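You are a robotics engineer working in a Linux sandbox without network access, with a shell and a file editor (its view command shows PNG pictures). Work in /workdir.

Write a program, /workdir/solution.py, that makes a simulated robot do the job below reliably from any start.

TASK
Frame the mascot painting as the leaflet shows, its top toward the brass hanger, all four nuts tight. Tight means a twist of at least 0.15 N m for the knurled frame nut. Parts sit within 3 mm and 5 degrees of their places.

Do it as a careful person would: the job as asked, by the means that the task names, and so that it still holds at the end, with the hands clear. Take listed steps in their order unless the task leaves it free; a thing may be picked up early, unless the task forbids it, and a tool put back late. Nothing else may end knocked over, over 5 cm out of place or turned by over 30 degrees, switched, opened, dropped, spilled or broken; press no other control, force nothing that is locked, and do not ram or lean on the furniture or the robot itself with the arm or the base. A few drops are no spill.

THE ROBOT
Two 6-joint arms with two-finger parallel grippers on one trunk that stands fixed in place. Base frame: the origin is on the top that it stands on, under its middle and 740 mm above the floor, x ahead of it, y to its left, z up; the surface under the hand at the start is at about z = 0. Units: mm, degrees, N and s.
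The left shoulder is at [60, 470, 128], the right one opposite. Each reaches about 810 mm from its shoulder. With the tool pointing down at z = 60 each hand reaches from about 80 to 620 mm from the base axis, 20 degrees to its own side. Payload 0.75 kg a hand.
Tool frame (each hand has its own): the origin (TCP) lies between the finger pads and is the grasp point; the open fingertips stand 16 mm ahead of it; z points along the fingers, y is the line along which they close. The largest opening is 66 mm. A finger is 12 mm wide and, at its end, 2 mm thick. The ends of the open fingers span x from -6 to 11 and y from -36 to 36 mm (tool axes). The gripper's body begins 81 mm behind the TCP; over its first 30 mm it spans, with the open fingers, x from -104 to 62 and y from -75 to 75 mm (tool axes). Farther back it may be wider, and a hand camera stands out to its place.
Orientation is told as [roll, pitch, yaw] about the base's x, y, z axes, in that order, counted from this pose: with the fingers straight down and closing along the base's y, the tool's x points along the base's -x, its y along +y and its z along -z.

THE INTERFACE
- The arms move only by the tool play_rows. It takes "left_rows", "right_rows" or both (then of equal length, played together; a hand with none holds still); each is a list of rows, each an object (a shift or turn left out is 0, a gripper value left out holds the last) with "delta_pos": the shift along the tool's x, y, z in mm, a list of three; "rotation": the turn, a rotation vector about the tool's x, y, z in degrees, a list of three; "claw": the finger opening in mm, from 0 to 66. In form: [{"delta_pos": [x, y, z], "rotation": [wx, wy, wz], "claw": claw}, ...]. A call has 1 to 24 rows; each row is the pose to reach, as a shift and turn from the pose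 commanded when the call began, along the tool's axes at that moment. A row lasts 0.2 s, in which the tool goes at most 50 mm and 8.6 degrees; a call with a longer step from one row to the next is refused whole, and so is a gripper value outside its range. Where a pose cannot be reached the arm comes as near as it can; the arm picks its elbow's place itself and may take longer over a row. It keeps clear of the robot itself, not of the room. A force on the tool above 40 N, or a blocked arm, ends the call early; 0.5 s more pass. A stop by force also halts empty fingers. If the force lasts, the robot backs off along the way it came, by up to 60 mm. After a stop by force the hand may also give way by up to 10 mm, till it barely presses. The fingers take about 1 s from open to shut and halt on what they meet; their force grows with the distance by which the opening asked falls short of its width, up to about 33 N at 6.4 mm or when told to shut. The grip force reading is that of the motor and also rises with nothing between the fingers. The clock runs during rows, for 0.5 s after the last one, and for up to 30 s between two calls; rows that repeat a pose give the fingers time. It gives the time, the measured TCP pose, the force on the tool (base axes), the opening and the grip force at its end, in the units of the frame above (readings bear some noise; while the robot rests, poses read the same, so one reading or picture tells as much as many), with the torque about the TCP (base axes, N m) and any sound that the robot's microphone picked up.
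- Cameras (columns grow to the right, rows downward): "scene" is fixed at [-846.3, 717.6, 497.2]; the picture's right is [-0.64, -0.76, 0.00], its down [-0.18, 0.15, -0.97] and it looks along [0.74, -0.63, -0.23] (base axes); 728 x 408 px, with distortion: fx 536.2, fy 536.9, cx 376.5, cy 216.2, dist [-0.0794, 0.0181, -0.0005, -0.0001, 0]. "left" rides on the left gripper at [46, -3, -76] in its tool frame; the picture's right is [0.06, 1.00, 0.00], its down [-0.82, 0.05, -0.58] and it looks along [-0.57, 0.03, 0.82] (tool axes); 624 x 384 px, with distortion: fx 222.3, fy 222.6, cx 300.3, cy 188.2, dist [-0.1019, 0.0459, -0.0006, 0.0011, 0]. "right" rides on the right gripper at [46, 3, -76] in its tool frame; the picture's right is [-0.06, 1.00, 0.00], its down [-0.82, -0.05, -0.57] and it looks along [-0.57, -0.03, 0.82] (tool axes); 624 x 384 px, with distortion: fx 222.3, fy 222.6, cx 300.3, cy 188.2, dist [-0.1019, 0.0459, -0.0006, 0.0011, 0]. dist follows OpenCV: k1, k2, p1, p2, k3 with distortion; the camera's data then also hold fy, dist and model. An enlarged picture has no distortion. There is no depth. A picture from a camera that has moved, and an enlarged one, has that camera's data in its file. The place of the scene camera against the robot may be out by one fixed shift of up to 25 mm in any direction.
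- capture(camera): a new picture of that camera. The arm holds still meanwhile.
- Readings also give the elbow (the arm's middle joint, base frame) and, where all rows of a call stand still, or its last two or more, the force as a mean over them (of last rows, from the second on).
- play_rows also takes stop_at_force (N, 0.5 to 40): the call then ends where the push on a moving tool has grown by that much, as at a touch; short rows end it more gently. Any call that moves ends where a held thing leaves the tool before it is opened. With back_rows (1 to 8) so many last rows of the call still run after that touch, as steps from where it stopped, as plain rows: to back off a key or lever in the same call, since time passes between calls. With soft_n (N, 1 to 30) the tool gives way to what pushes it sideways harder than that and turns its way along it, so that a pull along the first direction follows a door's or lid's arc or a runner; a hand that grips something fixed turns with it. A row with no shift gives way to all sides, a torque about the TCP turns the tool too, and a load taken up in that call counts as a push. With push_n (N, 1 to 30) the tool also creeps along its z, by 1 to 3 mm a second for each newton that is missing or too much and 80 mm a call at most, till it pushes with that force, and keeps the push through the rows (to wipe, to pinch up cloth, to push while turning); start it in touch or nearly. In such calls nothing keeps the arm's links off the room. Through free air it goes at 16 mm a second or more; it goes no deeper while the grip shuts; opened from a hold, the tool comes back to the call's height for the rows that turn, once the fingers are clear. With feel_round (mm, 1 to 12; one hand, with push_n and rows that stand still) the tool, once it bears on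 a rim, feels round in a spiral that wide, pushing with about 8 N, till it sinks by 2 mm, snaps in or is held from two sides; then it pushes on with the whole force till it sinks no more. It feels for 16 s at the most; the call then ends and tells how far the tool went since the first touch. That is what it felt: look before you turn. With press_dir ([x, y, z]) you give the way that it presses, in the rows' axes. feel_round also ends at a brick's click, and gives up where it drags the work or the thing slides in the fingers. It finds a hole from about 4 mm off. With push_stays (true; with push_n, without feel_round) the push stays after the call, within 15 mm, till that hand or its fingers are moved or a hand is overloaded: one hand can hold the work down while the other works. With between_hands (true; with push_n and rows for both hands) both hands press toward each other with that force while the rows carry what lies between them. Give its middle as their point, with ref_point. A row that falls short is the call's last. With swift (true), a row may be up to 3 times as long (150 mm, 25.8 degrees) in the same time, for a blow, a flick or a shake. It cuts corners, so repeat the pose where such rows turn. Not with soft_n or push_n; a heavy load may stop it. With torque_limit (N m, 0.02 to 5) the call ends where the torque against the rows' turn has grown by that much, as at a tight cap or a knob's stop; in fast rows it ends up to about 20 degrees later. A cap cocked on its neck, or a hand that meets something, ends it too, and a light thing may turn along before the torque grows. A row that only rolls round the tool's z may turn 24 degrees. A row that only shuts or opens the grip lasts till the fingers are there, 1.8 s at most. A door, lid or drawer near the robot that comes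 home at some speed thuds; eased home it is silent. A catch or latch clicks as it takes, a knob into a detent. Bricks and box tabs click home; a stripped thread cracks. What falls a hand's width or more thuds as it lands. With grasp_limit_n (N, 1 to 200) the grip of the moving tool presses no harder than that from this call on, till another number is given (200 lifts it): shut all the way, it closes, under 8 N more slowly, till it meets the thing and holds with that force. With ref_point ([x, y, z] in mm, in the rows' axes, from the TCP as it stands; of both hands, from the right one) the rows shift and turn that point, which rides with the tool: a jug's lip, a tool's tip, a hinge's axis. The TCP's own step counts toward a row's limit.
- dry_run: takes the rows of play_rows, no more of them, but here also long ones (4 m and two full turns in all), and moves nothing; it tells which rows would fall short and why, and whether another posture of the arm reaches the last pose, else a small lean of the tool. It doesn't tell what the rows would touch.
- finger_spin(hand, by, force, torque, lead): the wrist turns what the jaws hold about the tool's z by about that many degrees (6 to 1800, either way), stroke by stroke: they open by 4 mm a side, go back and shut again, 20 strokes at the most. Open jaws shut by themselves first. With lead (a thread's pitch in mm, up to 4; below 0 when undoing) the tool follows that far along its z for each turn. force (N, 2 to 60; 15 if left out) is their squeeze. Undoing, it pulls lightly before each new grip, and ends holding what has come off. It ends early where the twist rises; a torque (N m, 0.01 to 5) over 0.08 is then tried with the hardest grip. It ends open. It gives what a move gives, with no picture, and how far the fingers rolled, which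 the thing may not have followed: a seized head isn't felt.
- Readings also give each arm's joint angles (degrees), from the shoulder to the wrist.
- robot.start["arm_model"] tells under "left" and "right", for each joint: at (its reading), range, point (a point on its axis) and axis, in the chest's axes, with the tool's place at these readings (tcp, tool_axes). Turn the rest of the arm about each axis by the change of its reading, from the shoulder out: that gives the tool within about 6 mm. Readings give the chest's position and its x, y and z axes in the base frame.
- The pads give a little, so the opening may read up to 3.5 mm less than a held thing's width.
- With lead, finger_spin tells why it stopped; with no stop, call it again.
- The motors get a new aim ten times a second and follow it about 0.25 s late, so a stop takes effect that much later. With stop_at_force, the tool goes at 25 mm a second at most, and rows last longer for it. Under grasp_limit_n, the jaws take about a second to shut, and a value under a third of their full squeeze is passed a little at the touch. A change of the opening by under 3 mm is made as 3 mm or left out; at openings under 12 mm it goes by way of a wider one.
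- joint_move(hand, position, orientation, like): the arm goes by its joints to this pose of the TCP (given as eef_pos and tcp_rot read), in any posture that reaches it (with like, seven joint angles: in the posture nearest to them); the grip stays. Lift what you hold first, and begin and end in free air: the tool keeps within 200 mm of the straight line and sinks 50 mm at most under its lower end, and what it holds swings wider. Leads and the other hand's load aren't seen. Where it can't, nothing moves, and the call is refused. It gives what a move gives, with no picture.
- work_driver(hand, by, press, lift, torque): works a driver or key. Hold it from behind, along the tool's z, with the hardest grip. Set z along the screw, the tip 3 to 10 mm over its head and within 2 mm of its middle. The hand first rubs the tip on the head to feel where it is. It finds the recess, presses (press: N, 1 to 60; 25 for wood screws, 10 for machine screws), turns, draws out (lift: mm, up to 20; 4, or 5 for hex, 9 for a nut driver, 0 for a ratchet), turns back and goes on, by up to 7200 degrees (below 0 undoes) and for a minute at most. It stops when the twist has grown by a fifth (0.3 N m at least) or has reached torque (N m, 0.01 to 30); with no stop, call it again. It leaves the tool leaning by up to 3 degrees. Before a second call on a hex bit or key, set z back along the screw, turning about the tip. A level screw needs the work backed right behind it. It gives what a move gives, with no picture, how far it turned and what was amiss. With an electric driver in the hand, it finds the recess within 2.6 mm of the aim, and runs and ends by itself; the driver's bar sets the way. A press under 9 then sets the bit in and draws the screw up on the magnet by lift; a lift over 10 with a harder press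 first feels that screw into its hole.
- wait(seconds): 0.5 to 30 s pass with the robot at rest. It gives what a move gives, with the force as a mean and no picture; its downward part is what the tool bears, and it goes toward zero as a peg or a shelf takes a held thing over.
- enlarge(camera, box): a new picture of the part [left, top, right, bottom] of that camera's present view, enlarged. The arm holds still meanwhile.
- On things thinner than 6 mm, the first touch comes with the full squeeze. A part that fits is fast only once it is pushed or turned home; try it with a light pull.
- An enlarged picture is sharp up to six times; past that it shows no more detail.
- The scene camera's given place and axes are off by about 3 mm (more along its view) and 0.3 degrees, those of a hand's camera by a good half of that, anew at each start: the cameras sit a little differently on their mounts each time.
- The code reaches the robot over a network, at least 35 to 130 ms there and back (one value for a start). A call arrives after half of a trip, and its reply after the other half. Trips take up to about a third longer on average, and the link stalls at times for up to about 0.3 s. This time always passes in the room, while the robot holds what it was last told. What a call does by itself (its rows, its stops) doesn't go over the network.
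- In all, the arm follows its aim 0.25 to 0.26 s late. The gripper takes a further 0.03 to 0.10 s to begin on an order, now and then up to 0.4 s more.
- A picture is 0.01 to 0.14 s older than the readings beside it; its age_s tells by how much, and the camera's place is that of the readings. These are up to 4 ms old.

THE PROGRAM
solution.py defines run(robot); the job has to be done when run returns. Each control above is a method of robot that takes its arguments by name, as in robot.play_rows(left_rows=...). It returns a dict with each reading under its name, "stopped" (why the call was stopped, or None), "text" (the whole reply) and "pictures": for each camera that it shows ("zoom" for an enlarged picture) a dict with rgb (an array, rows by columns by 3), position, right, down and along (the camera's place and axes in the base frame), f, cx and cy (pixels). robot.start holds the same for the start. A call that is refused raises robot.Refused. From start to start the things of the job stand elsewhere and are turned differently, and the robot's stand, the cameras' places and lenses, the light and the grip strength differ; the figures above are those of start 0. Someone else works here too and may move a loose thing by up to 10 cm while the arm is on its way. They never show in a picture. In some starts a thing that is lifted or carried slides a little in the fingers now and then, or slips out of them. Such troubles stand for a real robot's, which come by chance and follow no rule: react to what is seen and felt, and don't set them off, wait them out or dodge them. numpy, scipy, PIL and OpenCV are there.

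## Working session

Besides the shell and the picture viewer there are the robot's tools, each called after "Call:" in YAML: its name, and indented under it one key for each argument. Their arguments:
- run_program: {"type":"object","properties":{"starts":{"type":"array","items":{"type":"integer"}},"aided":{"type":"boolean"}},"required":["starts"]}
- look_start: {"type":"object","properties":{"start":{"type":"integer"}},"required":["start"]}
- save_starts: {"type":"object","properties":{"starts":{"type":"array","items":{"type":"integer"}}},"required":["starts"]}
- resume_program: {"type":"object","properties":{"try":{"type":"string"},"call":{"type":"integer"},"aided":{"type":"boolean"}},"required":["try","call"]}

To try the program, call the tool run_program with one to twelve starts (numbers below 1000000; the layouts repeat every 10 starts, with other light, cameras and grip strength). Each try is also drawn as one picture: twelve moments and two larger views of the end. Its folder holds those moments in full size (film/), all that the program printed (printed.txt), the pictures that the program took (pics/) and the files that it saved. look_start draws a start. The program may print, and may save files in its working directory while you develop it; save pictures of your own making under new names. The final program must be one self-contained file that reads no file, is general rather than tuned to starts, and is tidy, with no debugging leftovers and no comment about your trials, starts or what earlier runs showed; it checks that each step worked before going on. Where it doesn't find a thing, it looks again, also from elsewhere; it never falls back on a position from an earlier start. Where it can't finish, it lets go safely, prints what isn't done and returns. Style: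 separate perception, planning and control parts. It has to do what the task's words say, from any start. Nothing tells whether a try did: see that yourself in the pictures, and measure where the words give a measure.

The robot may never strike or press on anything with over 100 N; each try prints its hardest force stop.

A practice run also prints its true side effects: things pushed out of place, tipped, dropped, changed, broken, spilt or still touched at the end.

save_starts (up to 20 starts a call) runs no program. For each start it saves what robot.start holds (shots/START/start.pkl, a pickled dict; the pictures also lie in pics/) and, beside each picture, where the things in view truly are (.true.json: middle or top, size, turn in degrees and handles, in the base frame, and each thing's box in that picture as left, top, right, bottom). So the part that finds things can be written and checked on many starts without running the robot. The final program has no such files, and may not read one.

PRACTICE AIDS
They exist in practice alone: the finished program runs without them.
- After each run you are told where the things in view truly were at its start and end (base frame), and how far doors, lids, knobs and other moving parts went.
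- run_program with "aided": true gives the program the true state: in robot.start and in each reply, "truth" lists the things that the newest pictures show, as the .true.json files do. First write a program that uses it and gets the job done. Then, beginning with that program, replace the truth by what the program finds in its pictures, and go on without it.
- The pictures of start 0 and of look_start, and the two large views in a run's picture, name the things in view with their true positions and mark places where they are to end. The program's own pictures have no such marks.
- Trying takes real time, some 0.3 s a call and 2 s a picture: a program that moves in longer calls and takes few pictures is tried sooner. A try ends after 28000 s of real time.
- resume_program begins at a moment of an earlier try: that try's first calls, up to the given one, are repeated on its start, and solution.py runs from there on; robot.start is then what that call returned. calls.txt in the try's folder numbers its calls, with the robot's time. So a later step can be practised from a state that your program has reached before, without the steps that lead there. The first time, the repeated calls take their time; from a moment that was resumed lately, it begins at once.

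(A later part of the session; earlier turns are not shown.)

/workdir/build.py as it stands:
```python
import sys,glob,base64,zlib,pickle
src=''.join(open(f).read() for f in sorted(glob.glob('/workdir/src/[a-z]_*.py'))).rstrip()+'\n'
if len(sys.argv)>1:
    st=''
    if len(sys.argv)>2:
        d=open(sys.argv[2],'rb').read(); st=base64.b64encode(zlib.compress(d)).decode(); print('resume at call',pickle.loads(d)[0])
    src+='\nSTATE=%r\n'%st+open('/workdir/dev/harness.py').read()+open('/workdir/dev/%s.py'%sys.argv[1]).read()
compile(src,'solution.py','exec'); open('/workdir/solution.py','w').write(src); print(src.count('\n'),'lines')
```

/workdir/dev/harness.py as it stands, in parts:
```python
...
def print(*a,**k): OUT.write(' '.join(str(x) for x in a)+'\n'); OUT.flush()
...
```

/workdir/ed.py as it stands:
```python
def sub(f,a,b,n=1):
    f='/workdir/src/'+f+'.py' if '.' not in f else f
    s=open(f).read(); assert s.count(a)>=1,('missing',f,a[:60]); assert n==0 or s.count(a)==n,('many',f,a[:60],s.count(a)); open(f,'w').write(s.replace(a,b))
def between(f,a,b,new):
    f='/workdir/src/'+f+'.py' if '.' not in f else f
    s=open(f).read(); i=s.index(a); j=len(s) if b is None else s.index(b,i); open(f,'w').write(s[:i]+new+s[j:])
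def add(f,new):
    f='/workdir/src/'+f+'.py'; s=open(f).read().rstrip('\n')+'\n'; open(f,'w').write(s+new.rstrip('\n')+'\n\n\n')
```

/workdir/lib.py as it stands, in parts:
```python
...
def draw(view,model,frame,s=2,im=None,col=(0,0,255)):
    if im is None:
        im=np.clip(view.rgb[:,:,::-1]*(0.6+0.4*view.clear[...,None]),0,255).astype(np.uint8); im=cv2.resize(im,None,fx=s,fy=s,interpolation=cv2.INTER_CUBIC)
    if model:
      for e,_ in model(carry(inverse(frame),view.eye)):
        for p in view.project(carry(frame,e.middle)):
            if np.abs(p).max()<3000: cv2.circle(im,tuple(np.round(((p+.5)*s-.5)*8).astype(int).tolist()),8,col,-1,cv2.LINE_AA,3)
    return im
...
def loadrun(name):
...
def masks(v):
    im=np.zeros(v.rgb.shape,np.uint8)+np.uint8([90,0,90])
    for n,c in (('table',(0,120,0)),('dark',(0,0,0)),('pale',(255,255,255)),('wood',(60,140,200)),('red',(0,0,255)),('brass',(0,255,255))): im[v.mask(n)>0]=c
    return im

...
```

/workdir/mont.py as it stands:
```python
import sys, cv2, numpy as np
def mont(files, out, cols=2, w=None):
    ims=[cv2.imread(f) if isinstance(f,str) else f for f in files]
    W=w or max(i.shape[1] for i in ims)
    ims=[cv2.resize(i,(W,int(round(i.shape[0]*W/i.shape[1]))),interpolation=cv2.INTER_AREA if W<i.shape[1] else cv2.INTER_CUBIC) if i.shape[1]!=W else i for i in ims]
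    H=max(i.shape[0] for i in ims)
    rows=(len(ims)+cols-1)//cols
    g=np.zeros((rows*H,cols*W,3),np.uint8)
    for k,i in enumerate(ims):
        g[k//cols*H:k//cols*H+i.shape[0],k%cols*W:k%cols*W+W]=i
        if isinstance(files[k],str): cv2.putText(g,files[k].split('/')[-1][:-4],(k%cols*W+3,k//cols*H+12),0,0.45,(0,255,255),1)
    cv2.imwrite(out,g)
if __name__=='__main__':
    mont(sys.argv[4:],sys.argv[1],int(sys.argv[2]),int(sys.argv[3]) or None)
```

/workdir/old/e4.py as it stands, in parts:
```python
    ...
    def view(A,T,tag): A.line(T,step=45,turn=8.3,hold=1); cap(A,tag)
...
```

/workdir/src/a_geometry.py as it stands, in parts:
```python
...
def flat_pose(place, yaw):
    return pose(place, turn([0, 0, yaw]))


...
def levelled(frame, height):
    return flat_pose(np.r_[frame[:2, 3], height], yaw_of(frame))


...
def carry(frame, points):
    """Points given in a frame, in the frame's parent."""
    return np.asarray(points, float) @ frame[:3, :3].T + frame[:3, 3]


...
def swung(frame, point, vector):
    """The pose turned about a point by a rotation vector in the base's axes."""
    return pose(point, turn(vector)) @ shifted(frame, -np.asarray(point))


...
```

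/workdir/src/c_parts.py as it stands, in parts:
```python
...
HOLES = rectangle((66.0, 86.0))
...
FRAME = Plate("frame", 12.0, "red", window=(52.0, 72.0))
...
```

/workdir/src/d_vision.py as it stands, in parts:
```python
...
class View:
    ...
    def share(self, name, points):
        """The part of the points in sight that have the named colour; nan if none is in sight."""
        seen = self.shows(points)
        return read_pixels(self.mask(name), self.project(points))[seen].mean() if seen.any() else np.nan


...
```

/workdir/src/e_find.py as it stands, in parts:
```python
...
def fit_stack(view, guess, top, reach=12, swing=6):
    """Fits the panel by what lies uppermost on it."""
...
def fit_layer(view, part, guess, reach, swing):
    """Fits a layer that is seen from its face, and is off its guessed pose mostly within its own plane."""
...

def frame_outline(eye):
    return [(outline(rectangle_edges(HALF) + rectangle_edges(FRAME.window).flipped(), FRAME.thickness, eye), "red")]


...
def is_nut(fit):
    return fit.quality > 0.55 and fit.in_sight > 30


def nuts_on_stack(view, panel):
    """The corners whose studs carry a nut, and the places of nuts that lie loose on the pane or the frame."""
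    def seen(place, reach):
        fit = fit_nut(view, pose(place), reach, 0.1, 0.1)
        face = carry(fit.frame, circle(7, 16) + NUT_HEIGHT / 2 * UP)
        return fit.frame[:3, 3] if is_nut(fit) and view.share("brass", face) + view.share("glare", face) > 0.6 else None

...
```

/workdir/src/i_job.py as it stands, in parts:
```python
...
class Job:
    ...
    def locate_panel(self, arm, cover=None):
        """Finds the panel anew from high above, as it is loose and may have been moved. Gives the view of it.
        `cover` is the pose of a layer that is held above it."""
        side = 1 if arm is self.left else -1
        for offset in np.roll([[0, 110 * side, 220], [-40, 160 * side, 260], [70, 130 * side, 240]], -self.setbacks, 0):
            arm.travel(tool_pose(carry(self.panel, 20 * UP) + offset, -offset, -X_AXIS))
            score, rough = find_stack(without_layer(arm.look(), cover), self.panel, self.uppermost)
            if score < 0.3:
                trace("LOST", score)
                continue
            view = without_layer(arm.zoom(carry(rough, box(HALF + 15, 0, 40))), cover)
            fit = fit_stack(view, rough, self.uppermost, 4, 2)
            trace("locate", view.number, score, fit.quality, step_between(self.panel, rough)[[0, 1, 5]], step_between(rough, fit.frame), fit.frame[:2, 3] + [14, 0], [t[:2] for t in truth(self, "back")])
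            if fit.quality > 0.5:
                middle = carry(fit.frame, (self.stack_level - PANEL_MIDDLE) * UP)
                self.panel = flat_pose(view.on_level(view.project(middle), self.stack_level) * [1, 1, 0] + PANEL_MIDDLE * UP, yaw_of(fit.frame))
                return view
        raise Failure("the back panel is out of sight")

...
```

```bash
cd /workdir && cat > t5.py <<'E'
from lib import *
import re
ims=[]
for s in (1,3,5,6,7,8):
    st,log,V=loadrun(f'033_start{s}')
    for l in open(V.dir+'/out.txt',errors='ignore'):
        m=re.match(r'locate (\d+) .*\] \[ *([-\d.]+) +([-\d.]+) *\] \[\(',l)
        if not m: continue
        i=int(m.group(1)); v=V[i]; r=log[V.meta[i]['call']-1][2]
        P=fit_stack(v,flat_pose([float(m.group(2))-14,float(m.group(3)),46],0),FRAME,4,12).frame; P=levelled(P,46)
        t=time.time(); mo,lo=nuts_on_stack(v,P)
        print(s,i,mo,[x.round() for x in lo],[(t['centre'],t['tilt']) for t in r['truth'] if 'nut' in t['name'] and 50<t['centre'][2]<100],'%.1f'%(time.time()-t))
        if len(mo)>=2 and len(ims)<2: ims.append(np.hstack([draw(v,None,None,1),masks(v)]))
cv2.imwrite('v1.png',np.vstack(ims))
E
python3 t5.py
```

```text
1 93 [] [] [] 0.2
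1 104 [] [array([155., -34.,  79.])] [([154.0, -33.0, 79.0], 0)] 0.2
3 81 [] [] [] 0.1
3 92 [] [array([162., -52.,  79.])] [([161.0, -47.0, 79.0], 0)] 0.2
3 115 [0] [array([174., -44.,  79.])] [([106.0, -29.0, 79.0], 0), ([174.0, -40.0, 79.0], 0)] 0.3
3 128 [0] [array([174., -44.,  79.]), array([115.,  46.,  79.])] [([106.0, -29.0, 79.0], 0), ([174.0, -40.0, 79.0], 0), ([116.0, 51.0, 79.0], 0)] 0.4
3 134 [] [array([174., -44.,  79.]), array([115.,  46.,  79.])] [([106.0, -29.0, 79.0], 0), ([174.0, -40.0, 79.0], 0), ([116.0, 51.0, 79.0], 0)] 0.4
5 82 [] [] [] 0.1
5 107 [0] [] [([96.0, -38.0, 79.0], 0)] 0.3
5 126 [0, 2] [] [([95.0, -38.0, 79.0], 0), ([222.0, 137.0, 79.0], 0)] 0.1
5 143 [0, 1, 2] [] [([94.0, -50.0, 79.0], 0), ([226.0, -56.0, 79.0], 0), ([233.0, 116.0, 79.0], 0)] 0.1
5 149 [0, 1, 2] [] [([94.0, -50.0, 79.0], 0), ([226.0, -56.0, 79.0], 0), ([233.0, 116.0, 79.0], 0)] 0.1
5 155 [0, 1, 2] [] [([94.0, -50.0, 79.0], 0), ([226.0, -56.0, 79.0], 0), ([233.0, 116.0, 79.0], 0)] 0.1
5 161 [0, 1, 2] [] [([94.0, -50.0, 79.0], 0), ([226.0, -56.0, 79.0], 0), ([233.0, 116.0, 79.0], 0)] 0.1
5 167 [0, 2] [] [([94.0, -50.0, 79.0], 0), ([226.0, -56.0, 79.0], 0), ([233.0, 116.0, 79.0], 0)] 0.2
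6 77 [] [] [] 0.3
7 95 [] [] [] 0.1
8 84 [] [] [] 0.3
8 110 [0] [] [([99.0, -35.0, 79.0], 0)] 0.3
8 130 [0, 2] [] [([98.0, -35.0, 79.0], 0), ([227.0, 139.0, 79.0], 0)] 0.2
```

View /workdir/v1.png

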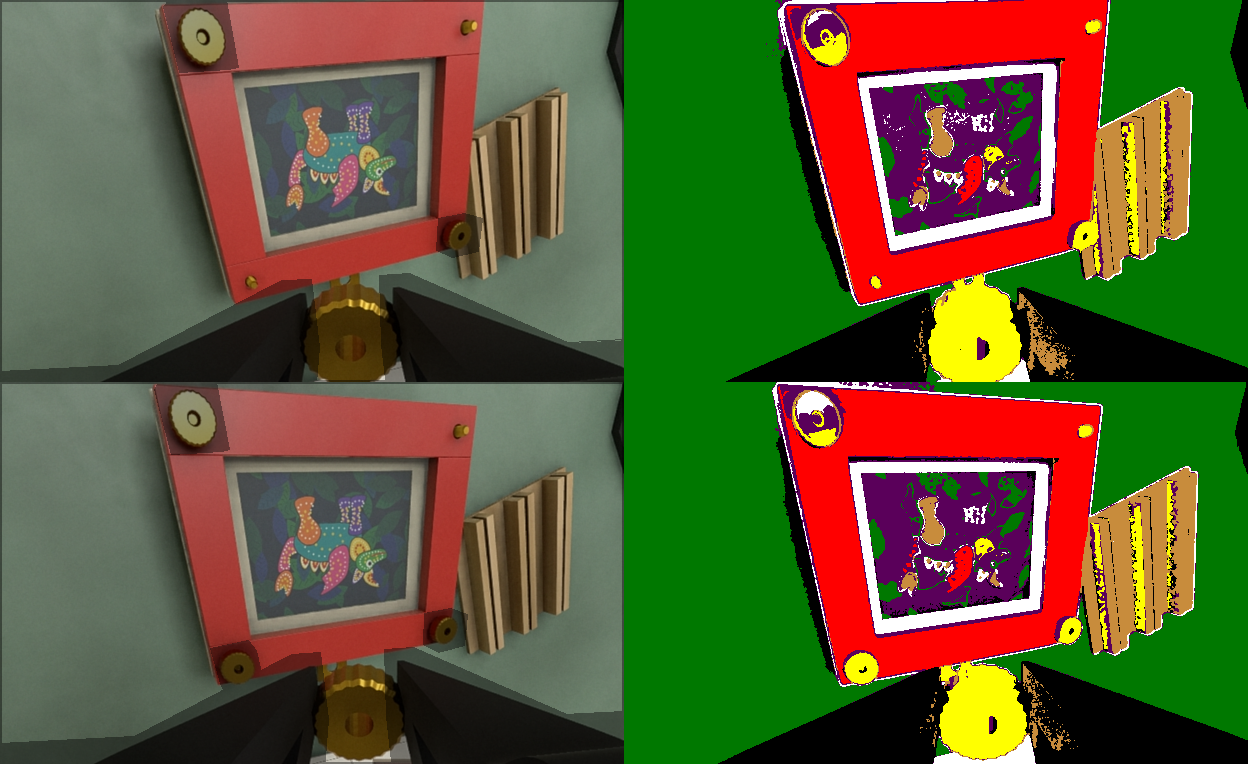

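```bash
cd /workdir && cat > e5.py <<'E'
from ed import *
sub('e_find','is_nut(fit) and view.share("brass", face) + view.share("glare", face) > 0.6 else None','is_nut(fit) and view.share("red", face) < 0.3 else None')
sub('i_job','[[0, 110 * side, 220], [-40, 160 * side, 260], [70, 130 * side, 240]]','[[0, 120 * side, 245], [-40, 160 * side, 260], [60, 150 * side, 260]]')
sub('e_find','''def frame_outline(''','''def fit_drooping_layer(view, part, guess, reach, swing):
    """The same for a layer that is held on its right and may hang or be propped up on its left."""
    fits = [fit_layer(view, part, guess, reach, swing)]
    if fits[0].quality < (0.7 if part is FRAME else 0.55):
        hinge = carry(guess, [0, HOLES[0, 1], 0])
        fits += [fit_layer(view, part, swung(guess, hinge, tilt * guess[:3, 0]), reach, swing) for tilt in (-8, -4, 4)]
    return max(fits, key=lambda fit: fit.matched)


def frame_outline(''')
E
python3 e5.py; python3 build.py xa; cat > summ.sh <<'E'
for d in $(ls -d runs/$1*); do echo "${d#runs/}: $(grep -a 'CHECKPOINT' $d/out.txt | tail -1 | cut -d' ' -f2) $(grep -a 'Failure\|Error\|Refused\|DONE\|^END' $d/out.txt | grep -av '^ ' | cut -c1-110 | tr '\n' ' ')"; grep -a '^RETRY' $d/out.txt | sed 's/stopped in row [0-9]* (\w* hand): //' | cut -c7-125 | uniq -c; done
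E
```

```text
2121 lines
```

Call:
run_program:
  starts: [0,1,2,3,4,5,6,7,8,9]
  aided: true

```text
start 0: the program ran to its end; ended at 1275 s after 738 calls; force stops 0; side effects: none; picture: runs/040_start0/film.png
truly, at the start (base frame, mm): mascot painting middle [204.0, 187.0, 86.0], turned -6.0 degrees; cream window mount middle [214.0, 283.0, 86.0], turned -6.0 degrees; clear acrylic pane middle [209.0, 235.0, 86.0], turned -6.0 degrees; red picture frame middle [196.0, -274.0, 6.0], turned -99.0 degrees; knurled frame nut middle [46.0, -143.0, 7.0], turned -96.0 degrees; knurled frame nut middle [39.0, -243.0, 7.0], turned -65.0 degrees; knurled frame nut middle [43.0, -319.0, 7.0], turned -82.0 degrees; knurled frame nut middle [-24.0, -274.0, 7.0], turned -81.0 degrees; leaflet middle [425.0, -130.0, 133.0], turned -85.0 degrees; slotted sheet stand middle [209.0, 233.0, 13.0], turned -96.0 degrees; frame back panel middle [174.0, -50.0, 61.0], turned -90.0 degrees
truly, at the end (base frame, mm): mascot painting middle [167.0, -49.0, 53.0], turned -98.0 degrees; cream window mount middle [167.0, -49.0, 56.0], turned -98.0 degrees; clear acrylic pane middle [167.0, -49.0, 59.0], turned -98.0 degrees; red picture frame middle [168.0, -48.0, 66.0], turned -99.0 degrees; knurled frame nut middle [90.0, -124.0, 79.0], turned 72.0 degrees; knurled frame nut middle [115.0, 46.0, 79.0], turned 25.0 degrees; knurled frame nut middle [246.0, 27.0, 79.0], turned 61.0 degrees; knurled frame nut middle [221.0, -143.0, 79.0], turned 123.0 degrees; slotted sheet stand middle [209.0, 236.0, 13.0], turned -96.0 degrees; frame back panel middle [182.0, -51.0, 61.0], turned -98.0 degrees; leaflet middle [425.0, -130.0, 133.0], turned -85.0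 degrees

start 1: the program ran to its end; ended at 1291 s after 804 calls; force stops 0; side effects: none; picture: runs/040_start1/film.png
truly, at the start (base frame, mm): mascot painting middle [158.0, 199.0, 86.0], turned 6.0 degrees; cream window mount middle [148.0, 294.0, 86.0], turned 6.0 degrees; clear acrylic pane middle [153.0, 246.0, 86.0], turned 6.0 degrees; red picture frame middle [226.0, -225.0, 6.0], turned -84.0 degrees; knurled frame nut middle [82.0, -130.0, 7.0], turned -73.0 degrees; knurled frame nut middle [-6.0, -217.0, 7.0], turned -60.0 degrees; knurled frame nut middle [17.0, -325.0, 7.0], turned -55.0 degrees; slotted sheet stand middle [153.0, 245.0, 13.0], turned -84.0 degrees
truly, at the end (base frame, mm): mascot painting middle [145.0, 39.0, 53.0], turned -84.0 degrees; cream window mount middle [145.0, 39.0, 56.0], turned -84.0 degrees; clear acrylic pane middle [145.0, 39.0, 59.0], turned -84.0 degrees; red picture frame middle [146.0, 39.0, 66.0], turned -84.0 degrees; knurled frame nut middle [89.0, -52.0, 79.0], turned -7.0 degrees; knurled frame nut middle [72.0, 119.0, 79.0], turned 120.0 degrees; knurled frame nut middle [203.0, 132.0, 79.0], turned 106.0 degrees; knurled frame nut middle [220.0, -39.0, 79.0], turned -52.0 degrees; slotted sheet stand middle [153.0, 245.0, 13.0], turned -84.0 degrees; frame back panel middle [160.0, 41.0, 61.0], turned -84.0 degrees

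start 2: the program ran to its end; ended at 1408 s after 796 calls; force stops 0; side effects: none; picture: runs/040_start2/film.png
truly, at the start (base frame, mm): mascot painting middle [177.0, 158.0, 86.0], turned 13.0 degrees; cream window mount middle [155.0, 252.0, 86.0], turned 13.0 degrees; clear acrylic pane middle [166.0, 205.0, 86.0], turned 13.0 degrees; red picture frame middle [195.0, -246.0, 6.0], turned -82.0 degrees; knurled frame nut middle [-4.0, -157.0, 7.0], turned -123.0 degrees; knurled frame nut middle [62.0, -271.0, 7.0], turned -107.0 degrees; knurled frame nut middle [-3.0, -218.0, 7.0], turned -82.0 degrees; knurled frame nut middle [74.0, -351.0, 7.0], turned -85.0 degrees; leaflet middle [468.0, -86.0, 133.0], turned -101.0 degrees; frame back panel middle [174.0, -50.0, 61.0], turned -90.0 degrees; slotted sheet stand middle [166.0, 203.0, 13.0], turned -77.0 degrees
truly, at the end (base frame, mm): mascot painting middle [170.0, -76.0, 53.0], turned -90.0 degrees; cream window mount middle [170.0, -76.0, 56.0], turned -90.0 degrees; clear acrylic pane middle [171.0, -76.0, 59.0], turned -90.0 degrees; red picture frame middle [171.0, -75.0, 66.0], turned -90.0 degrees; knurled frame nut middle [105.0, 11.0, 79.0], turned 40.0 degrees; knurled frame nut middle [237.0, 11.0, 79.0], turned 102.0 degrees; knurled frame nut middle [237.0, -161.0, 79.0], turned 132.0 degrees; knurled frame nut middle [105.0, -161.0, 79.0], turned -27.0 degrees; slotted sheet stand middle [166.0, 205.0, 13.0], turned -77.0 degrees; frame back panel middle [185.0, -75.0, 61.0], turned -90.0 degrees

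start 3: the program ran to its end; ended at 1253 s after 783 calls; force stops 0; side effects: none; picture: runs/040_start3/film.png
truly, at the start (base frame, mm): mascot painting middle [212.0, 262.0, 86.0], turned 25.0 degrees; cream window mount middle [171.0, 349.0, 86.0], turned 25.0 degrees; clear acrylic pane middle [191.0, 306.0, 86.0], turned 25.0 degrees; red picture frame middle [189.0, -243.0, 6.0], turned -87.0 degrees; knurled frame nut middle [71.0, -100.0, 7.0], turned -61.0 degrees; knurled frame nut middle [40.0, -156.0, 7.0], turned -55.0 degrees; knurled frame nut middle [7.0, -242.0, 7.0], turned -106.0 degrees; knurled frame nut middle [63.0, -269.0, 7.0], turned -107.0 degrees; slotted sheet stand middle [192.0, 304.0, 13.0], turned -65.0 degrees; frame back panel middle [174.0, 50.0, 61.0], turned -90.0 degrees; leaflet middle [480.0, 4.0, 133.0], turned -83.0 degrees
truly, at the end (base frame, mm): mascot painting middle [157.0, 47.0, 53.0], turned -94.0 degrees; cream window mount middle [157.0, 47.0, 56.0], turned -94.0 degrees; clear acrylic pane middle [157.0, 46.0, 59.0], turned -95.0 degrees; red picture frame middle [158.0, 48.0, 66.0], turned -94.0 degrees; knurled frame nut middle [85.0, -34.0, 79.0], turned -9.0 degrees; knurled frame nut middle [98.0, 138.0, 79.0], turned 77.0 degrees; knurled frame nut middle [230.0, 128.0, 79.0], turned 62.0 degrees; knurled frame nut middle [216.0, -44.0, 79.0], turned 97.0 degrees; slotted sheet stand middle [191.0, 307.0, 13.0], turned -65.0 degrees; frame back panel middle [171.0, 46.0, 61.0], turned -94.0 degrees

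start 4: the program ran to its end; ended at 1400 s after 807 calls; force stops 0; side effects: pf back is still touched; picture: runs/040_start4/film.png
truly, at the start (base frame, mm): mascot painting middle [177.0, 211.0, 86.0], turned -9.0 degrees; cream window mount middle [193.0, 306.0, 86.0], turned -9.0 degrees; clear acrylic pane middle [185.0, 258.0, 86.0], turned -9.0 degrees; red picture frame middle [215.0, -186.0, 6.0], turned -70.0 degrees; knurled frame nut middle [56.0, -112.0, 7.0], turned -102.0 degrees; knurled frame nut middle [76.0, -179.0, 7.0], turned -96.0 degrees; knurled frame nut middle [-2.0, -222.0, 7.0], turned -123.0 degrees; knurled frame nut middle [133.0, -340.0, 7.0], turned -87.0 degrees; leaflet middle [452.0, 186.0, 133.0], turned -76.0 degrees; frame back panel middle [174.0, 50.0, 61.0], turned -90.0 degrees; slotted sheet stand middle [185.0, 257.0, 13.0], turned -99.0 degrees
truly, at the end (base frame, mm): mascot painting middle [138.0, 78.0, 53.0], turned -96.0 degrees; cream window mount middle [138.0, 78.0, 56.0], turned -96.0 degrees; clear acrylic pane middle [139.0, 79.0, 59.0], turned -96.0 degrees; red picture frame middle [139.0, 79.0, 66.0], turned -96.0 degrees; knurled frame nut middle [64.0, -1.0, 79.0], turned -16.0 degrees; knurled frame nut middle [81.0, 170.0, 79.0], turned 45.0 degrees; knurled frame nut middle [213.0, 157.0, 79.0], turned 51.0 degrees; knurled frame nut middle [196.0, -14.0, 79.0], turned 74.0 degrees; slotted sheet stand middle [186.0, 263.0, 13.0], turned -99.0 degrees; frame back panel middle [152.0, 77.0, 61.0], turned -96.0 degrees; leaflet middle [452.0, 186.0, 133.0], turned -76.0 degrees

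start 5: the program ran to its end; ended at 1240 s after 770 calls; force stops 0; side effects: none; picture: runs/040_start5/film.png
truly, at the start (base frame, mm): mascot painting middle [230.0, 214.0, 86.0], turned 17.0 degrees; cream window mount middle [202.0, 306.0, 86.0], turned 17.0 degrees; clear acrylic pane middle [216.0, 260.0, 86.0], turned 17.0 degrees; red picture frame middle [214.0, -181.0, 6.0], turned -77.0 degrees; knurled frame nut middle [74.0, -52.0, 7.0], turned -125.0 degrees; knurled frame nut middle [-31.0, -121.0, 7.0], turned -102.0 degrees; knurled frame nut middle [19.0, -174.0, 7.0], turned -125.0 degrees; knurled frame nut middle [45.0, -287.0, 7.0], turned -55.0 degrees; slotted sheet stand middle [217.0, 258.0, 13.0], turned -73.0 degrees; leaflet middle [475.0, 42.0, 133.0], turned -96.0 degrees; frame back panel middle [174.0, 50.0, 61.0], turned -90.0 degrees
truly, at the end (base frame, mm): mascot painting middle [159.0, 54.0, 53.0], turned -94.0 degrees; cream window mount middle [159.0, 54.0, 56.0], turned -94.0 degrees; clear acrylic pane middle [159.0, 53.0, 59.0], turned -94.0 degrees; red picture frame middle [160.0, 56.0, 66.0], turned -94.0 degrees; knurled frame nut middle [231.0, 136.0, 79.0], turned -40.0 degrees; knurled frame nut middle [100.0, 145.0, 79.0], turned 27.0 degrees; knurled frame nut middle [87.0, -26.0, 79.0], turned -21.0 degrees; knurled frame nut middle [219.0, -36.0, 79.0], turned 139.0 degrees; slotted sheet stand middle [216.0, 260.0, 13.0], turned -73.0 degrees; frame back panel middle [173.0, 54.0, 61.0], turned -94.0 degrees

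start 6: the program ran to its end; ended at 1289 s after 775 calls; force stops 0; side effects: none; picture: runs/040_start6/film.png
truly, at the start (base frame, mm): mascot painting middle [107.0, 195.0, 86.0], turned -30.0 degrees; cream window mount middle [155.0, 278.0, 86.0], turned -30.0 degrees; clear acrylic pane middle [131.0, 236.0, 86.0], turned -30.0 degrees; red picture frame middle [270.0, -335.0, 6.0], turned -97.0 degrees; knurled frame nut middle [67.0, -172.0, 7.0], turned -116.0 degrees; knurled frame nut middle [130.0, -314.0, 7.0], turned -96.0 degrees; knurled frame nut middle [137.0, -374.0, 7.0], turned -61.0 degrees; leaflet middle [403.0, 65.0, 133.0], turned -86.0 degrees; frame back panel middle [174.0, -50.0, 61.0], turned -90.0 degrees; slotted sheet stand middle [130.0, 235.0, 13.0], turned -120.0 degrees
truly, at the end (base frame, mm): mascot painting middle [169.0, -53.0, 53.0], turned -98.0 degrees; cream window mount middle [169.0, -53.0, 56.0], turned -98.0 degrees; clear acrylic pane middle [170.0, -53.0, 59.0], turned -98.0 degrees; red picture frame middle [170.0, -53.0, 66.0], turned -98.0 degrees; knurled frame nut middle [224.0, -147.0, 79.0], turned 132.0 degrees; knurled frame nut middle [247.0, 24.0, 79.0], turned 33.0 degrees; knurled frame nut middle [93.0, -129.0, 79.0], turned 97.0 degrees; knurled frame nut middle [116.0, 42.0, 79.0], turned -62.0 degrees; slotted sheet stand middle [131.0, 237.0, 13.0], turned -120.0 degrees; frame back panel middle [184.0, -54.0, 61.0], turned -98.0 degrees; leaflet middle [403.0, 65.0, 133.0], turned -86.0 degrees

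start 7: the program ran to its end; ended at 1357 s after 843 calls; force stops 0; side effects: none; picture: runs/040_start7/film.png
truly, at the start (base frame, mm): mascot painting middle [160.0, 207.0, 86.0], turned 31.0 degrees; cream window mount middle [111.0, 290.0, 86.0], turned 31.0 degrees; clear acrylic pane middle [136.0, 248.0, 86.0], turned 31.0 degrees; red picture frame middle [206.0, -265.0, 6.0], turned -93.0 degrees; knurled frame nut middle [34.0, -114.0, 7.0], turned -63.0 degrees; knurled frame nut middle [80.0, -226.0, 7.0], turned -93.0 degrees; knurled frame nut middle [87.0, -295.0, 7.0], turned -60.0 degrees; knurled frame nut middle [-8.0, -341.0, 7.0], turned -111.0 degrees; leaflet middle [435.0, -65.0, 133.0], turned -84.0 degrees; frame back panel middle [174.0, -50.0, 61.0], turned -90.0 degrees; slotted sheet stand middle [136.0, 247.0, 13.0], turned -59.0 degrees
truly, at the end (base frame, mm): mascot painting middle [161.0, -61.0, 53.0], turned -95.0 degrees; cream window mount middle [161.0, -61.0, 56.0], turned -95.0 degrees; clear acrylic pane middle [161.0, -61.0, 59.0], turned -95.0 degrees; red picture frame middle [160.0, -60.0, 66.0], turned -95.0 degrees; knurled frame nut middle [103.0, 31.0, 79.0], turned 73.0 degrees; knurled frame nut middle [88.0, -141.0, 79.0], turned 127.0 degrees; knurled frame nut middle [220.0, -152.0, 79.0], turned 135.0 degrees; knurled frame nut middle [234.0, 20.0, 79.0], turned -80.0 degrees; slotted sheet stand middle [135.0, 250.0, 13.0], turned -59.0 degrees; frame back panel middle [175.0, -62.0, 61.0], turned -95.0 degrees; leaflet middle [435.0, -65.0, 133.0], turned -84.0 degrees

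start 8: the program ran to its end; ended at 1499 s after 980 calls; force stops 7, the hardest at 66 N; side effects: none; picture: runs/040_start8/film.png
truly, at the start (base frame, mm): mascot painting middle [129.0, 222.0, 86.0], turned 5.0 degrees; cream window mount middle [121.0, 318.0, 86.0], turned 5.0 degrees; clear acrylic pane middle [125.0, 270.0, 86.0], turned 5.0 degrees; red picture frame middle [205.0, -176.0, 6.0], turned -87.0 degrees; knurled frame nut middle [76.0, -33.0, 7.0], turned -95.0 degrees; knurled frame nut middle [28.0, -83.0, 7.0], turned -82.0 degrees; knurled frame nut middle [13.0, -257.0, 7.0], turned -64.0 degrees; knurled frame nut middle [-7.0, -307.0, 7.0], turned -80.0 degrees; slotted sheet stand middle [125.0, 268.0, 13.0], turned -85.0 degrees; frame back panel middle [174.0, 50.0, 61.0], turned -90.0 degrees; leaflet middle [473.0, -22.0, 133.0], turned -108.0 degrees
truly, at the end (base frame, mm): mascot painting middle [161.0, 90.0, 53.0], turned -93.0 degrees; cream window mount middle [162.0, 90.0, 56.0], turned -93.0 degrees; clear acrylic pane middle [162.0, 90.0, 59.0], turned -93.0 degrees; red picture frame middle [161.0, 91.0, 66.0], turned -93.0 degrees; knurled frame nut middle [76.0, -33.0, 7.0], turned -95.0 degrees; knurled frame nut middle [91.0, 8.0, 79.0], turned 78.0 degrees; knurled frame nut middle [223.0, 1.0, 79.0], turned 135.0 degrees; knurled frame nut middle [232.0, 173.0, 79.0], turned 137.0 degrees; frame back panel middle [175.0, 90.0, 61.0], turned -93.0 degrees; slotted sheet stand middle [125.0, 270.0, 13.0], turned -85.0 degrees; leaflet middle [473.0, -22.0, 133.0], turned -108.0 degrees

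start 9: the program ran to its end; ended at 1333 s after 785 calls; force stops 0; side effects: none; picture: runs/040_start9/film.png
truly, at the start (base frame, mm): mascot painting middle [189.0, 135.0, 86.0], turned -19.0 degrees; cream window mount middle [221.0, 226.0, 86.0], turned -19.0 degrees; clear acrylic pane middle [205.0, 180.0, 86.0], turned -19.0 degrees; red picture frame middle [193.0, -262.0, 6.0], turned -73.0 degrees; knurled frame nut middle [21.0, -136.0, 7.0], turned -84.0 degrees; knurled frame nut middle [-20.0, -219.0, 7.0], turned -76.0 degrees; knurled frame nut middle [-6.0, -345.0, 7.0], turned -96.0 degrees; knurled frame nut middle [45.0, -305.0, 7.0], turned -74.0 degrees; frame back panel middle [174.0, -50.0, 61.0], turned -90.0 degrees; leaflet middle [494.0, -48.0, 133.0], turned -92.0 degrees; slotted sheet stand middle [204.0, 179.0, 13.0], turned -109.0 degrees
truly, at the end (base frame, mm): mascot painting middle [156.0, -51.0, 53.0], turned -93.0 degrees; cream window mount middle [156.0, -52.0, 56.0], turned -93.0 degrees; clear acrylic pane middle [157.0, -51.0, 59.0], turned -93.0 degrees; red picture frame middle [157.0, -51.0, 66.0], turned -93.0 degrees; knurled frame nut middle [96.0, 39.0, 79.0], turned 55.0 degrees; knurled frame nut middle [227.0, 32.0, 79.0], turned 150.0 degrees; knurled frame nut middle [86.0, -133.0, 79.0], turned -20.0 degrees; knurled frame nut middle [218.0, -140.0, 79.0], turned -173.0 degrees; slotted sheet stand middle [206.0, 184.0, 13.0], turned -110.0 degrees; frame back panel middle [171.0, -51.0, 61.0], turned -93.0 degrees
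```

```bash
cd /workdir; sh summ.sh 040
```

```text
040_start0: tight4 DONE END t 1275.2 calls 738 views 176 cpu 42 
040_start1: tight4 DONE END t 1290.8 calls 804 views 186 cpu 44 
      1 fasten the left arm was stopped: the held thing left the tool; the commanded pose is now the measured one
040_start2: tight4 DONE END t 1408.2 calls 796 views 192 cpu 43 
      1 lay_frame the right arm was stopped: the held thing left the tool; the commanded pose is now the measured one
      1 fasten the right arm was stopped: the held thing left the tool; the commanded pose is now the measured one
040_start3: tight4 DONE END t 1252.5 calls 783 views 184 cpu 45 
040_start4: tight4 DONE END t 1399.7 calls 807 views 187 cpu 43 
      1 fasten the left arm was stopped: the held thing left the tool; the commanded pose is now the measured one
      1 fasten the nut isn't where it should be
040_start5: tight4 DONE END t 1240.3 calls 770 views 180 cpu 43 
040_start6: tight4 DONE END t 1289.3 calls 775 views 185 cpu 42 
      1 thread_sheet the back panel is out of sight
      1 fasten the nut isn't where it should be
040_start7: tight4 DONE END t 1357.4 calls 843 views 196 cpu 46 
      1 fasten the right arm was stopped: out of reach
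040_start8: tight3 <run_path>.Failure: the right arm was stopped: stopped in row 4 (right hand): the force on the tool passed its END t 1498.9 calls 980 views 244 cpu 68 
      1 fetch_sheet the stand has been moved
      2 fasten the nut isn't where it should be
      1 fasten the right arm was stopped: the force on the tool passed its limit at 52 N (the readings are from after the stop)
      1 fasten the right arm was stopped: the force on the tool passed its limit at 66 N (the readings are from after the stop)
      1 fasten the right arm was stopped: the force on the tool passed its limit at 55 N (the readings are from after the stop)
      1 fasten the right arm was stopped: the force on the tool passed its limit at 40 N (the readings are from after the stop)
      1 fasten the right arm was stopped: the force on the tool passed its limit at 48 N (the readings are from after the stop)
      1 fasten the right arm was stopped: the force on the tool passed its limit at 43 N (the readings are from after the stop)
      1 fasten the right arm was stopped: the force on the tool passed its limit at 40 N (the readings are from after the stop)
040_start9: tight4 DONE END t 1333.3 calls 785 views 181 cpu 42 
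      1 fasten the right arm was stopped: the held thing left the tool; the commanded pose is now the measured one
```

```bash
cd /workdir && cp -r src src_040 && for s in 1 2 4 9; do echo "== $s"; grep -a -B3 -A0 '^RETRY fasten.*left the tool' runs/040_start$s/out.txt | grep -av '^RETRY' | cut -c1-110 | sed 's/  */ /g'; done; echo == 2 frame; grep -a -B4 '^RETRY lay_frame' runs/040_start2/out.txt | cut -c1-170| sed 's/  */ /g'; echo == 8; grep -a -A42 'CHECKPOINT tight3' runs/040_start8/out.txt | cut -c1-150 | sed 's/  */ /g' | grep -av '^on stack'
```

```text
== 1
nut 133 0.9 59 [216.2 135.5 81.1] [-0.46 0.03 -0.61]
stroke 0 2.1 158 [-0.85 2.6 9.19] [[218.0, 134.0, 79.0]]
STOP [215.09 135.76 90.75] stopped in row 23 (left hand): the held thing left the tool; the commanded pose is
== 2
nut 163 0.82 60 [ 99.8 -145.9 79.8] [-3.13 1.78 -0.52]
stroke 0 0.79 -78 [ 1.49 0.53 11.45] [[97.0, -145.0, 79.0]]
STOP [ 100.84 -147.21 92.04] stopped in row 24 (right hand): the held thing left the tool; the commanded pos
== 4
nut 130 0.84 56 [220.5 141.1 78.9] [-1.62 2.35 -1.33]
stroke 0 -0.07 158 [-1.14 0.88 11.24] [[223.0, 142.0, 79.0]]
STOP [219.87 143.78 90.55] stopped in row 24 (left hand): the held thing left the tool; the commanded pose is
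== 9
nut 131 0.82 60 [ 224.5 -145. 79.8] [ 0.59 0.07 -0.32]
stroke 0 0.81 160 [-0.76 -2.44 10.96] [[222.0, -145.0, 79.0]]
STOP [ 226.69 -150.38 90.57] stopped in row 24 (right hand): the held thing left the tool; the commanded pos
== 2 frame
frame 77 0.97 [-0.91 0.39 0.98 0.31 0.15 0.01]
at frame r t415 p [ 257.6 -441.5 17.9] dp [-0.3 -1.6 0.4] dq [-0.2 -0.19 0.06 -0.34 0.13 0.39] F [ 0.6 -0.3 -1.5] M [ 0.04 -0.03 0.03] w 45.9
locate 79 0.85 0.67 [-1.52 2.37 0.53] [ 1.67 -1.08 1.92 0.22 -0.04 -0.31] [178.48 -54.61] [([173.0, -52.0, 61.0], -90.0)]
STOP [ 260.63 -441.17 119.77] stopped in row 5 (right hand): the held thing left the tool; the commanded pose is now the measured one []
RETRY lay_frame the right arm was stopped: stopped in row 5 (right hand): the held thing left the tool; the commanded pose is now the measured one
== 8
CHECKPOINT tight3 call 685 t 1142.3 views 172
locate 173 0.79 0.81 [ 0.74 0.73 -2.88] [-0.72 -1.09 0.04 -0.18 0.11 -0.08] [166.28 56.13] [([170.0, 54.0, 61.0], -93.0)]
nut 177 0.7 60 [ 74. -34.4 6.5] [ 2.03 1.6 -0.01]
nut 178 0.2 56 [387.3 -37.7 6.5] [ 9.34 -5.66 0. ]
shift panel [149.5 -29.72] [ 0.66 19.99 0. ]
at frame r t1173 p [148.3 -30.8 79.7] dp [-1.2 -1.1 -0.3] dq [ 0.08 -0.14 0.28 0.1 -0.02 -0.13] F [-1.1 -5.2 -2. ] M [ 0.05 -0.02 0.04] w 45.6
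locate 180 0.78 0.8 [ 2.64 19.58 -0.33] [-0.57 -1.29 0.04 -0.21 0.04 0.15] [169.01 74.45] [([173.0, 73.0, 61.0], -93.0)]
nut 184 0.77 60 [ 73.8 -34.5 6.5] [-0.17 -0.46 -0. ]
pick right [ 73.83 -34.46 6.5 ] -70.0 -56.0
nut 185 0.53 60 [ 73.9 -34. 6.7] [0.04 0.46 0.16]
RETRY fasten the nut isn't where it should be
locate 187 0.82 0.79 [0.13 0.67 0.03] [-0.56 -1.04 -0.21 -0.14 0.01 -0.09] [168.59 74.2 ] [([173.0, 73.0, 61.0], -93.0)]
nut 191 0.92 60 [ 74.1 -34.2 6.5] [ 0.06 -0.24 0. ]
pick right [ 74.06 -34.24 6.5 ] -70.0 -46.0
nut 192 0.65 60 [ 74.2 -35.3 6.8] [ 0.13 -1.11 0.29]
nut 193 0.63 60 [ 74.2 -35.4 6.9] [ 0.01 -0.04 0.44]
STOP [ 83. -56.83 33.24] stopped in row 4 (right hand): the force on the tool passed its limit at 52 N (the readings are from after the stop); the 
RETRY fasten the right arm was stopped: stopped in row 4 (right hand): the force on the tool passed its limit at 52 N (the readings are from after the
locate 195 0.79 0.8 [1.51 2.33 0.09] [-0.98 -1.72 0.49 -0.23 -0.16 0.06] [169.1 74.72] [([173.0, 73.0, 61.0], -93.0)]
nut 199 0.73 60 [ 73.9 -34.5 6.5] [-0.13 -0.53 -0.01]
pick right [ 73.87 -34.53 6.5 ] 110.0 43.0
nut 200 0.88 60 [ 75.2 -34.3 7.5] [1.29 0.23 1.02]
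nut 201 0.95 60 [ 75.4 -34.4 7.4] [ 0.22 -0.1 0.88]
STOP [ 85.25 -60.82 36.74] stopped in row 3 (right hand): the force on the tool passed its limit at 66 N (the readings are from after the stop); the 
RETRY fasten the right arm was stopped: stopped in row 3 (right hand): the force on the tool passed its limit at 66 N (the readings are from after the
locate 203 0.81 0.78 [ 0.73 0.44 -0.02] [-0.71 -1.06 -0.11 -0.14 0.12 -0.07] [168.98 74.49] [([173.0, 73.0, 61.0], -93.0)]
nut 207 0.82 60 [ 74.1 -34.2 6.5] [ 0.13 -0.19 -0. ]
pick right [ 74.13 -34.19 6.5 ] -60.0 -56.0
nut 208 0.6 60 [ 74.4 -35.4 7. ] [ 0.24 -1.16 0.54]
nut 209 0.58 60 [ 71.7 -30.6 5.9] [-2.66 4.74 -0.64]
STOP [ 89.52 -59.47 32.27] stopped in row 4 (right hand): the force on the tool passed its limit at 55 N (the readings are from after the stop); the 
RETRY fasten the right arm was stopped: stopped in row 4 (right hand): the force on the tool passed its limit at 55 N (the readings are from after the
locate 211 0.84 0.79 [0.55 0.65 0.06] [-0.7 -1.15 -0.2 -0.18 0.04 -0.12] [168.86 74. ] [([173.0, 73.0, 61.0], -93.0)]
nut 215 0.9 60 [ 74. -34.3 6.5] [-0.04 -0.29 0. ]
shift panel [151.61 -11.98] [ 0.75 19.99 0. ]
at frame r t1365 p [150.6 -11.3 80.9] dp [-1. 0.7 0.9] dq [-0.08 0.11 -0.36 0.54 0.37 -0.3 ] F [-1.3 -1.4 -0.8] M [ 0.03 -0.03 0.01] w 45.5
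locate 217 0.8 0.79 [ 2.6 17.92 0.05] [-0.9 -0.84 -0.21 -0.08 0.09 -0.16] [171.15 90.97] [([175.0, 90.0, 61.0], -93.0)]
nut 221 0.98 60 [ 74. -34.2 6.5] [ 1.98 -0.17 0. ]
```

```bash
cd /workdir && cat > drift.py <<'E'
import sys,re,glob
import numpy as np
for d in sorted(glob.glob('runs/'+sys.argv[1]+'*')):
    out=[]; last=None
    for l in open(d+'/out.txt',errors='ignore'):
        if l.startswith('pick'): arm=l.split()[1][0]
        m=re.match(r'stroke (\d) ([-\d.]+) ([-\d]+) \[(.*?)\] \[\[(.*?)\]',l)
        if m:
            p=np.array([float(x) for x in m.group(5).split(',')])
            if last is None: out.append(arm+':')
            out.append('%s%.1f/%d(%d)'%('*'*int(m.group(1)),float(m.group(2)),p[2]-79,0 if last is None else round(np.linalg.norm((p-last)[:2])))); last=p
        if l.startswith('CHECKPOINT tight') or l.startswith('RETRY fasten'):
            if last is not None: out.append('|' if l[0]=='C' else 'X')
            last=None
    print(d[-7:],' '.join(out).replace('| ','\n        ').replace('(0)',''))
E
python3 drift.py 040_start[0124]
```

```text
_start0 r: 4.2/5 4.4/5(1) 3.5/4(3) 2.9/4(2) 1.6/3(1) 1.6/2(1) 0.7/2 -0.1/1(1) -0.9/0(1) *-1.2/0(2) **-0.8/0(1) 
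        r: 6.8/5 5.8/5(3) 4.6/4 3.9/3(1) 3.0/2(1) 2.4/1 1.8/0(1) *2.0/0(1) **1.1/0(1) 
        r: 5.4/5 4.8/5(1) 4.2/4(3) 3.6/3(1) 2.3/2 1.7/1(1) 0.7/0(1) *0.4/0(1) **0.1/0 
        r: 5.0/5 4.6/4 3.6/4 2.8/3(1) 1.6/2(1) 0.6/1(1) 0.3/0(1) *-0.8/0 **-0.0/0(1) |
_start1 r: 6.1/5 6.2/5 5.8/4 4.9/4(1) 4.7/3 4.1/3 4.0/2 3.1/2 2.5/1(1) 1.9/1(1) 1.5/0(1) 0.8/0(1) *0.8/0(1) **0.6/0 
        l: 6.5/5 6.0/5 5.4/4(3) 4.8/3 4.4/2(1) 2.7/1(2) 2.1/0 X l: 2.4/0 *1.4/0(2) **1.2/0(1) 
        r: 6.0/5 5.5/5 5.2/4 4.5/3(1) 3.0/2(1) 2.0/1(1) 1.6/0(2) 0.8/0(1) *0.8/0 **0.8/0(1) 
        l: 5.9/5 5.1/5(1) 4.2/4(1) 3.6/3 2.4/2 2.1/1(1) 1.1/0 *0.9/0(1) **0.6/0(1) |
_start2 r: 6.4/5 5.1/5 4.7/4(1) 4.2/4(1) 3.5/3(1) 3.3/3(1) 2.8/2(1) 2.3/2(1) 2.0/1(1) 1.4/1 0.6/0(1) *0.6/0 **1.3/0 
        r: 5.9/5 5.1/5 4.6/4(1) 3.7/3(2) 2.8/2(1) 2.0/1(2) 1.2/0(1) 0.9/0(1) *0.9/0 **0.9/0 
        r: 6.8/5 6.0/5(1) 4.8/4(3) 4.1/3(1) 3.3/2(1) 2.4/1(2) 1.4/0(2) *1.3/0(2) 0.8/0(4) X r: 2.0/0 *1.9/0 **0.9/0(2) 
        r: 5.3/5 4.5/5(1) 4.1/4(1) 3.0/3 2.3/2(1) 1.3/1(4) 0.7/0(1) *0.1/0(1) **0.2/0(1) |
_start4 r: 6.4/5 6.2/5(1) 5.6/4(1) 5.2/4 5.0/3 4.2/3 3.7/2 3.4/2(1) 3.1/1(1) 2.4/1(1) 1.5/0(1) 1.4/0(2) *0.8/0 **0.9/0 
        l: 5.0/5 3.8/5(1) 3.9/4(1) 2.4/3(1) 1.4/2(3) 1.3/1(1) -0.1/0(1) X l: 0.6/0 *-0.5/0(2) **0.3/0(1) 
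        r: 5.9/5 5.1/5 4.8/4(3) 3.6/3(1) 2.8/2(1) 1.9/1(1) 1.0/0 *0.5/0 **0.4/0(1) 
        l: 5.3/5 4.7/5(1) 3.7/4(1) 2.8/3(2) 1.9/2(2) 1.0/1 -0.1/0(1) *-0.2/0(1) **-0.1/0 |
```

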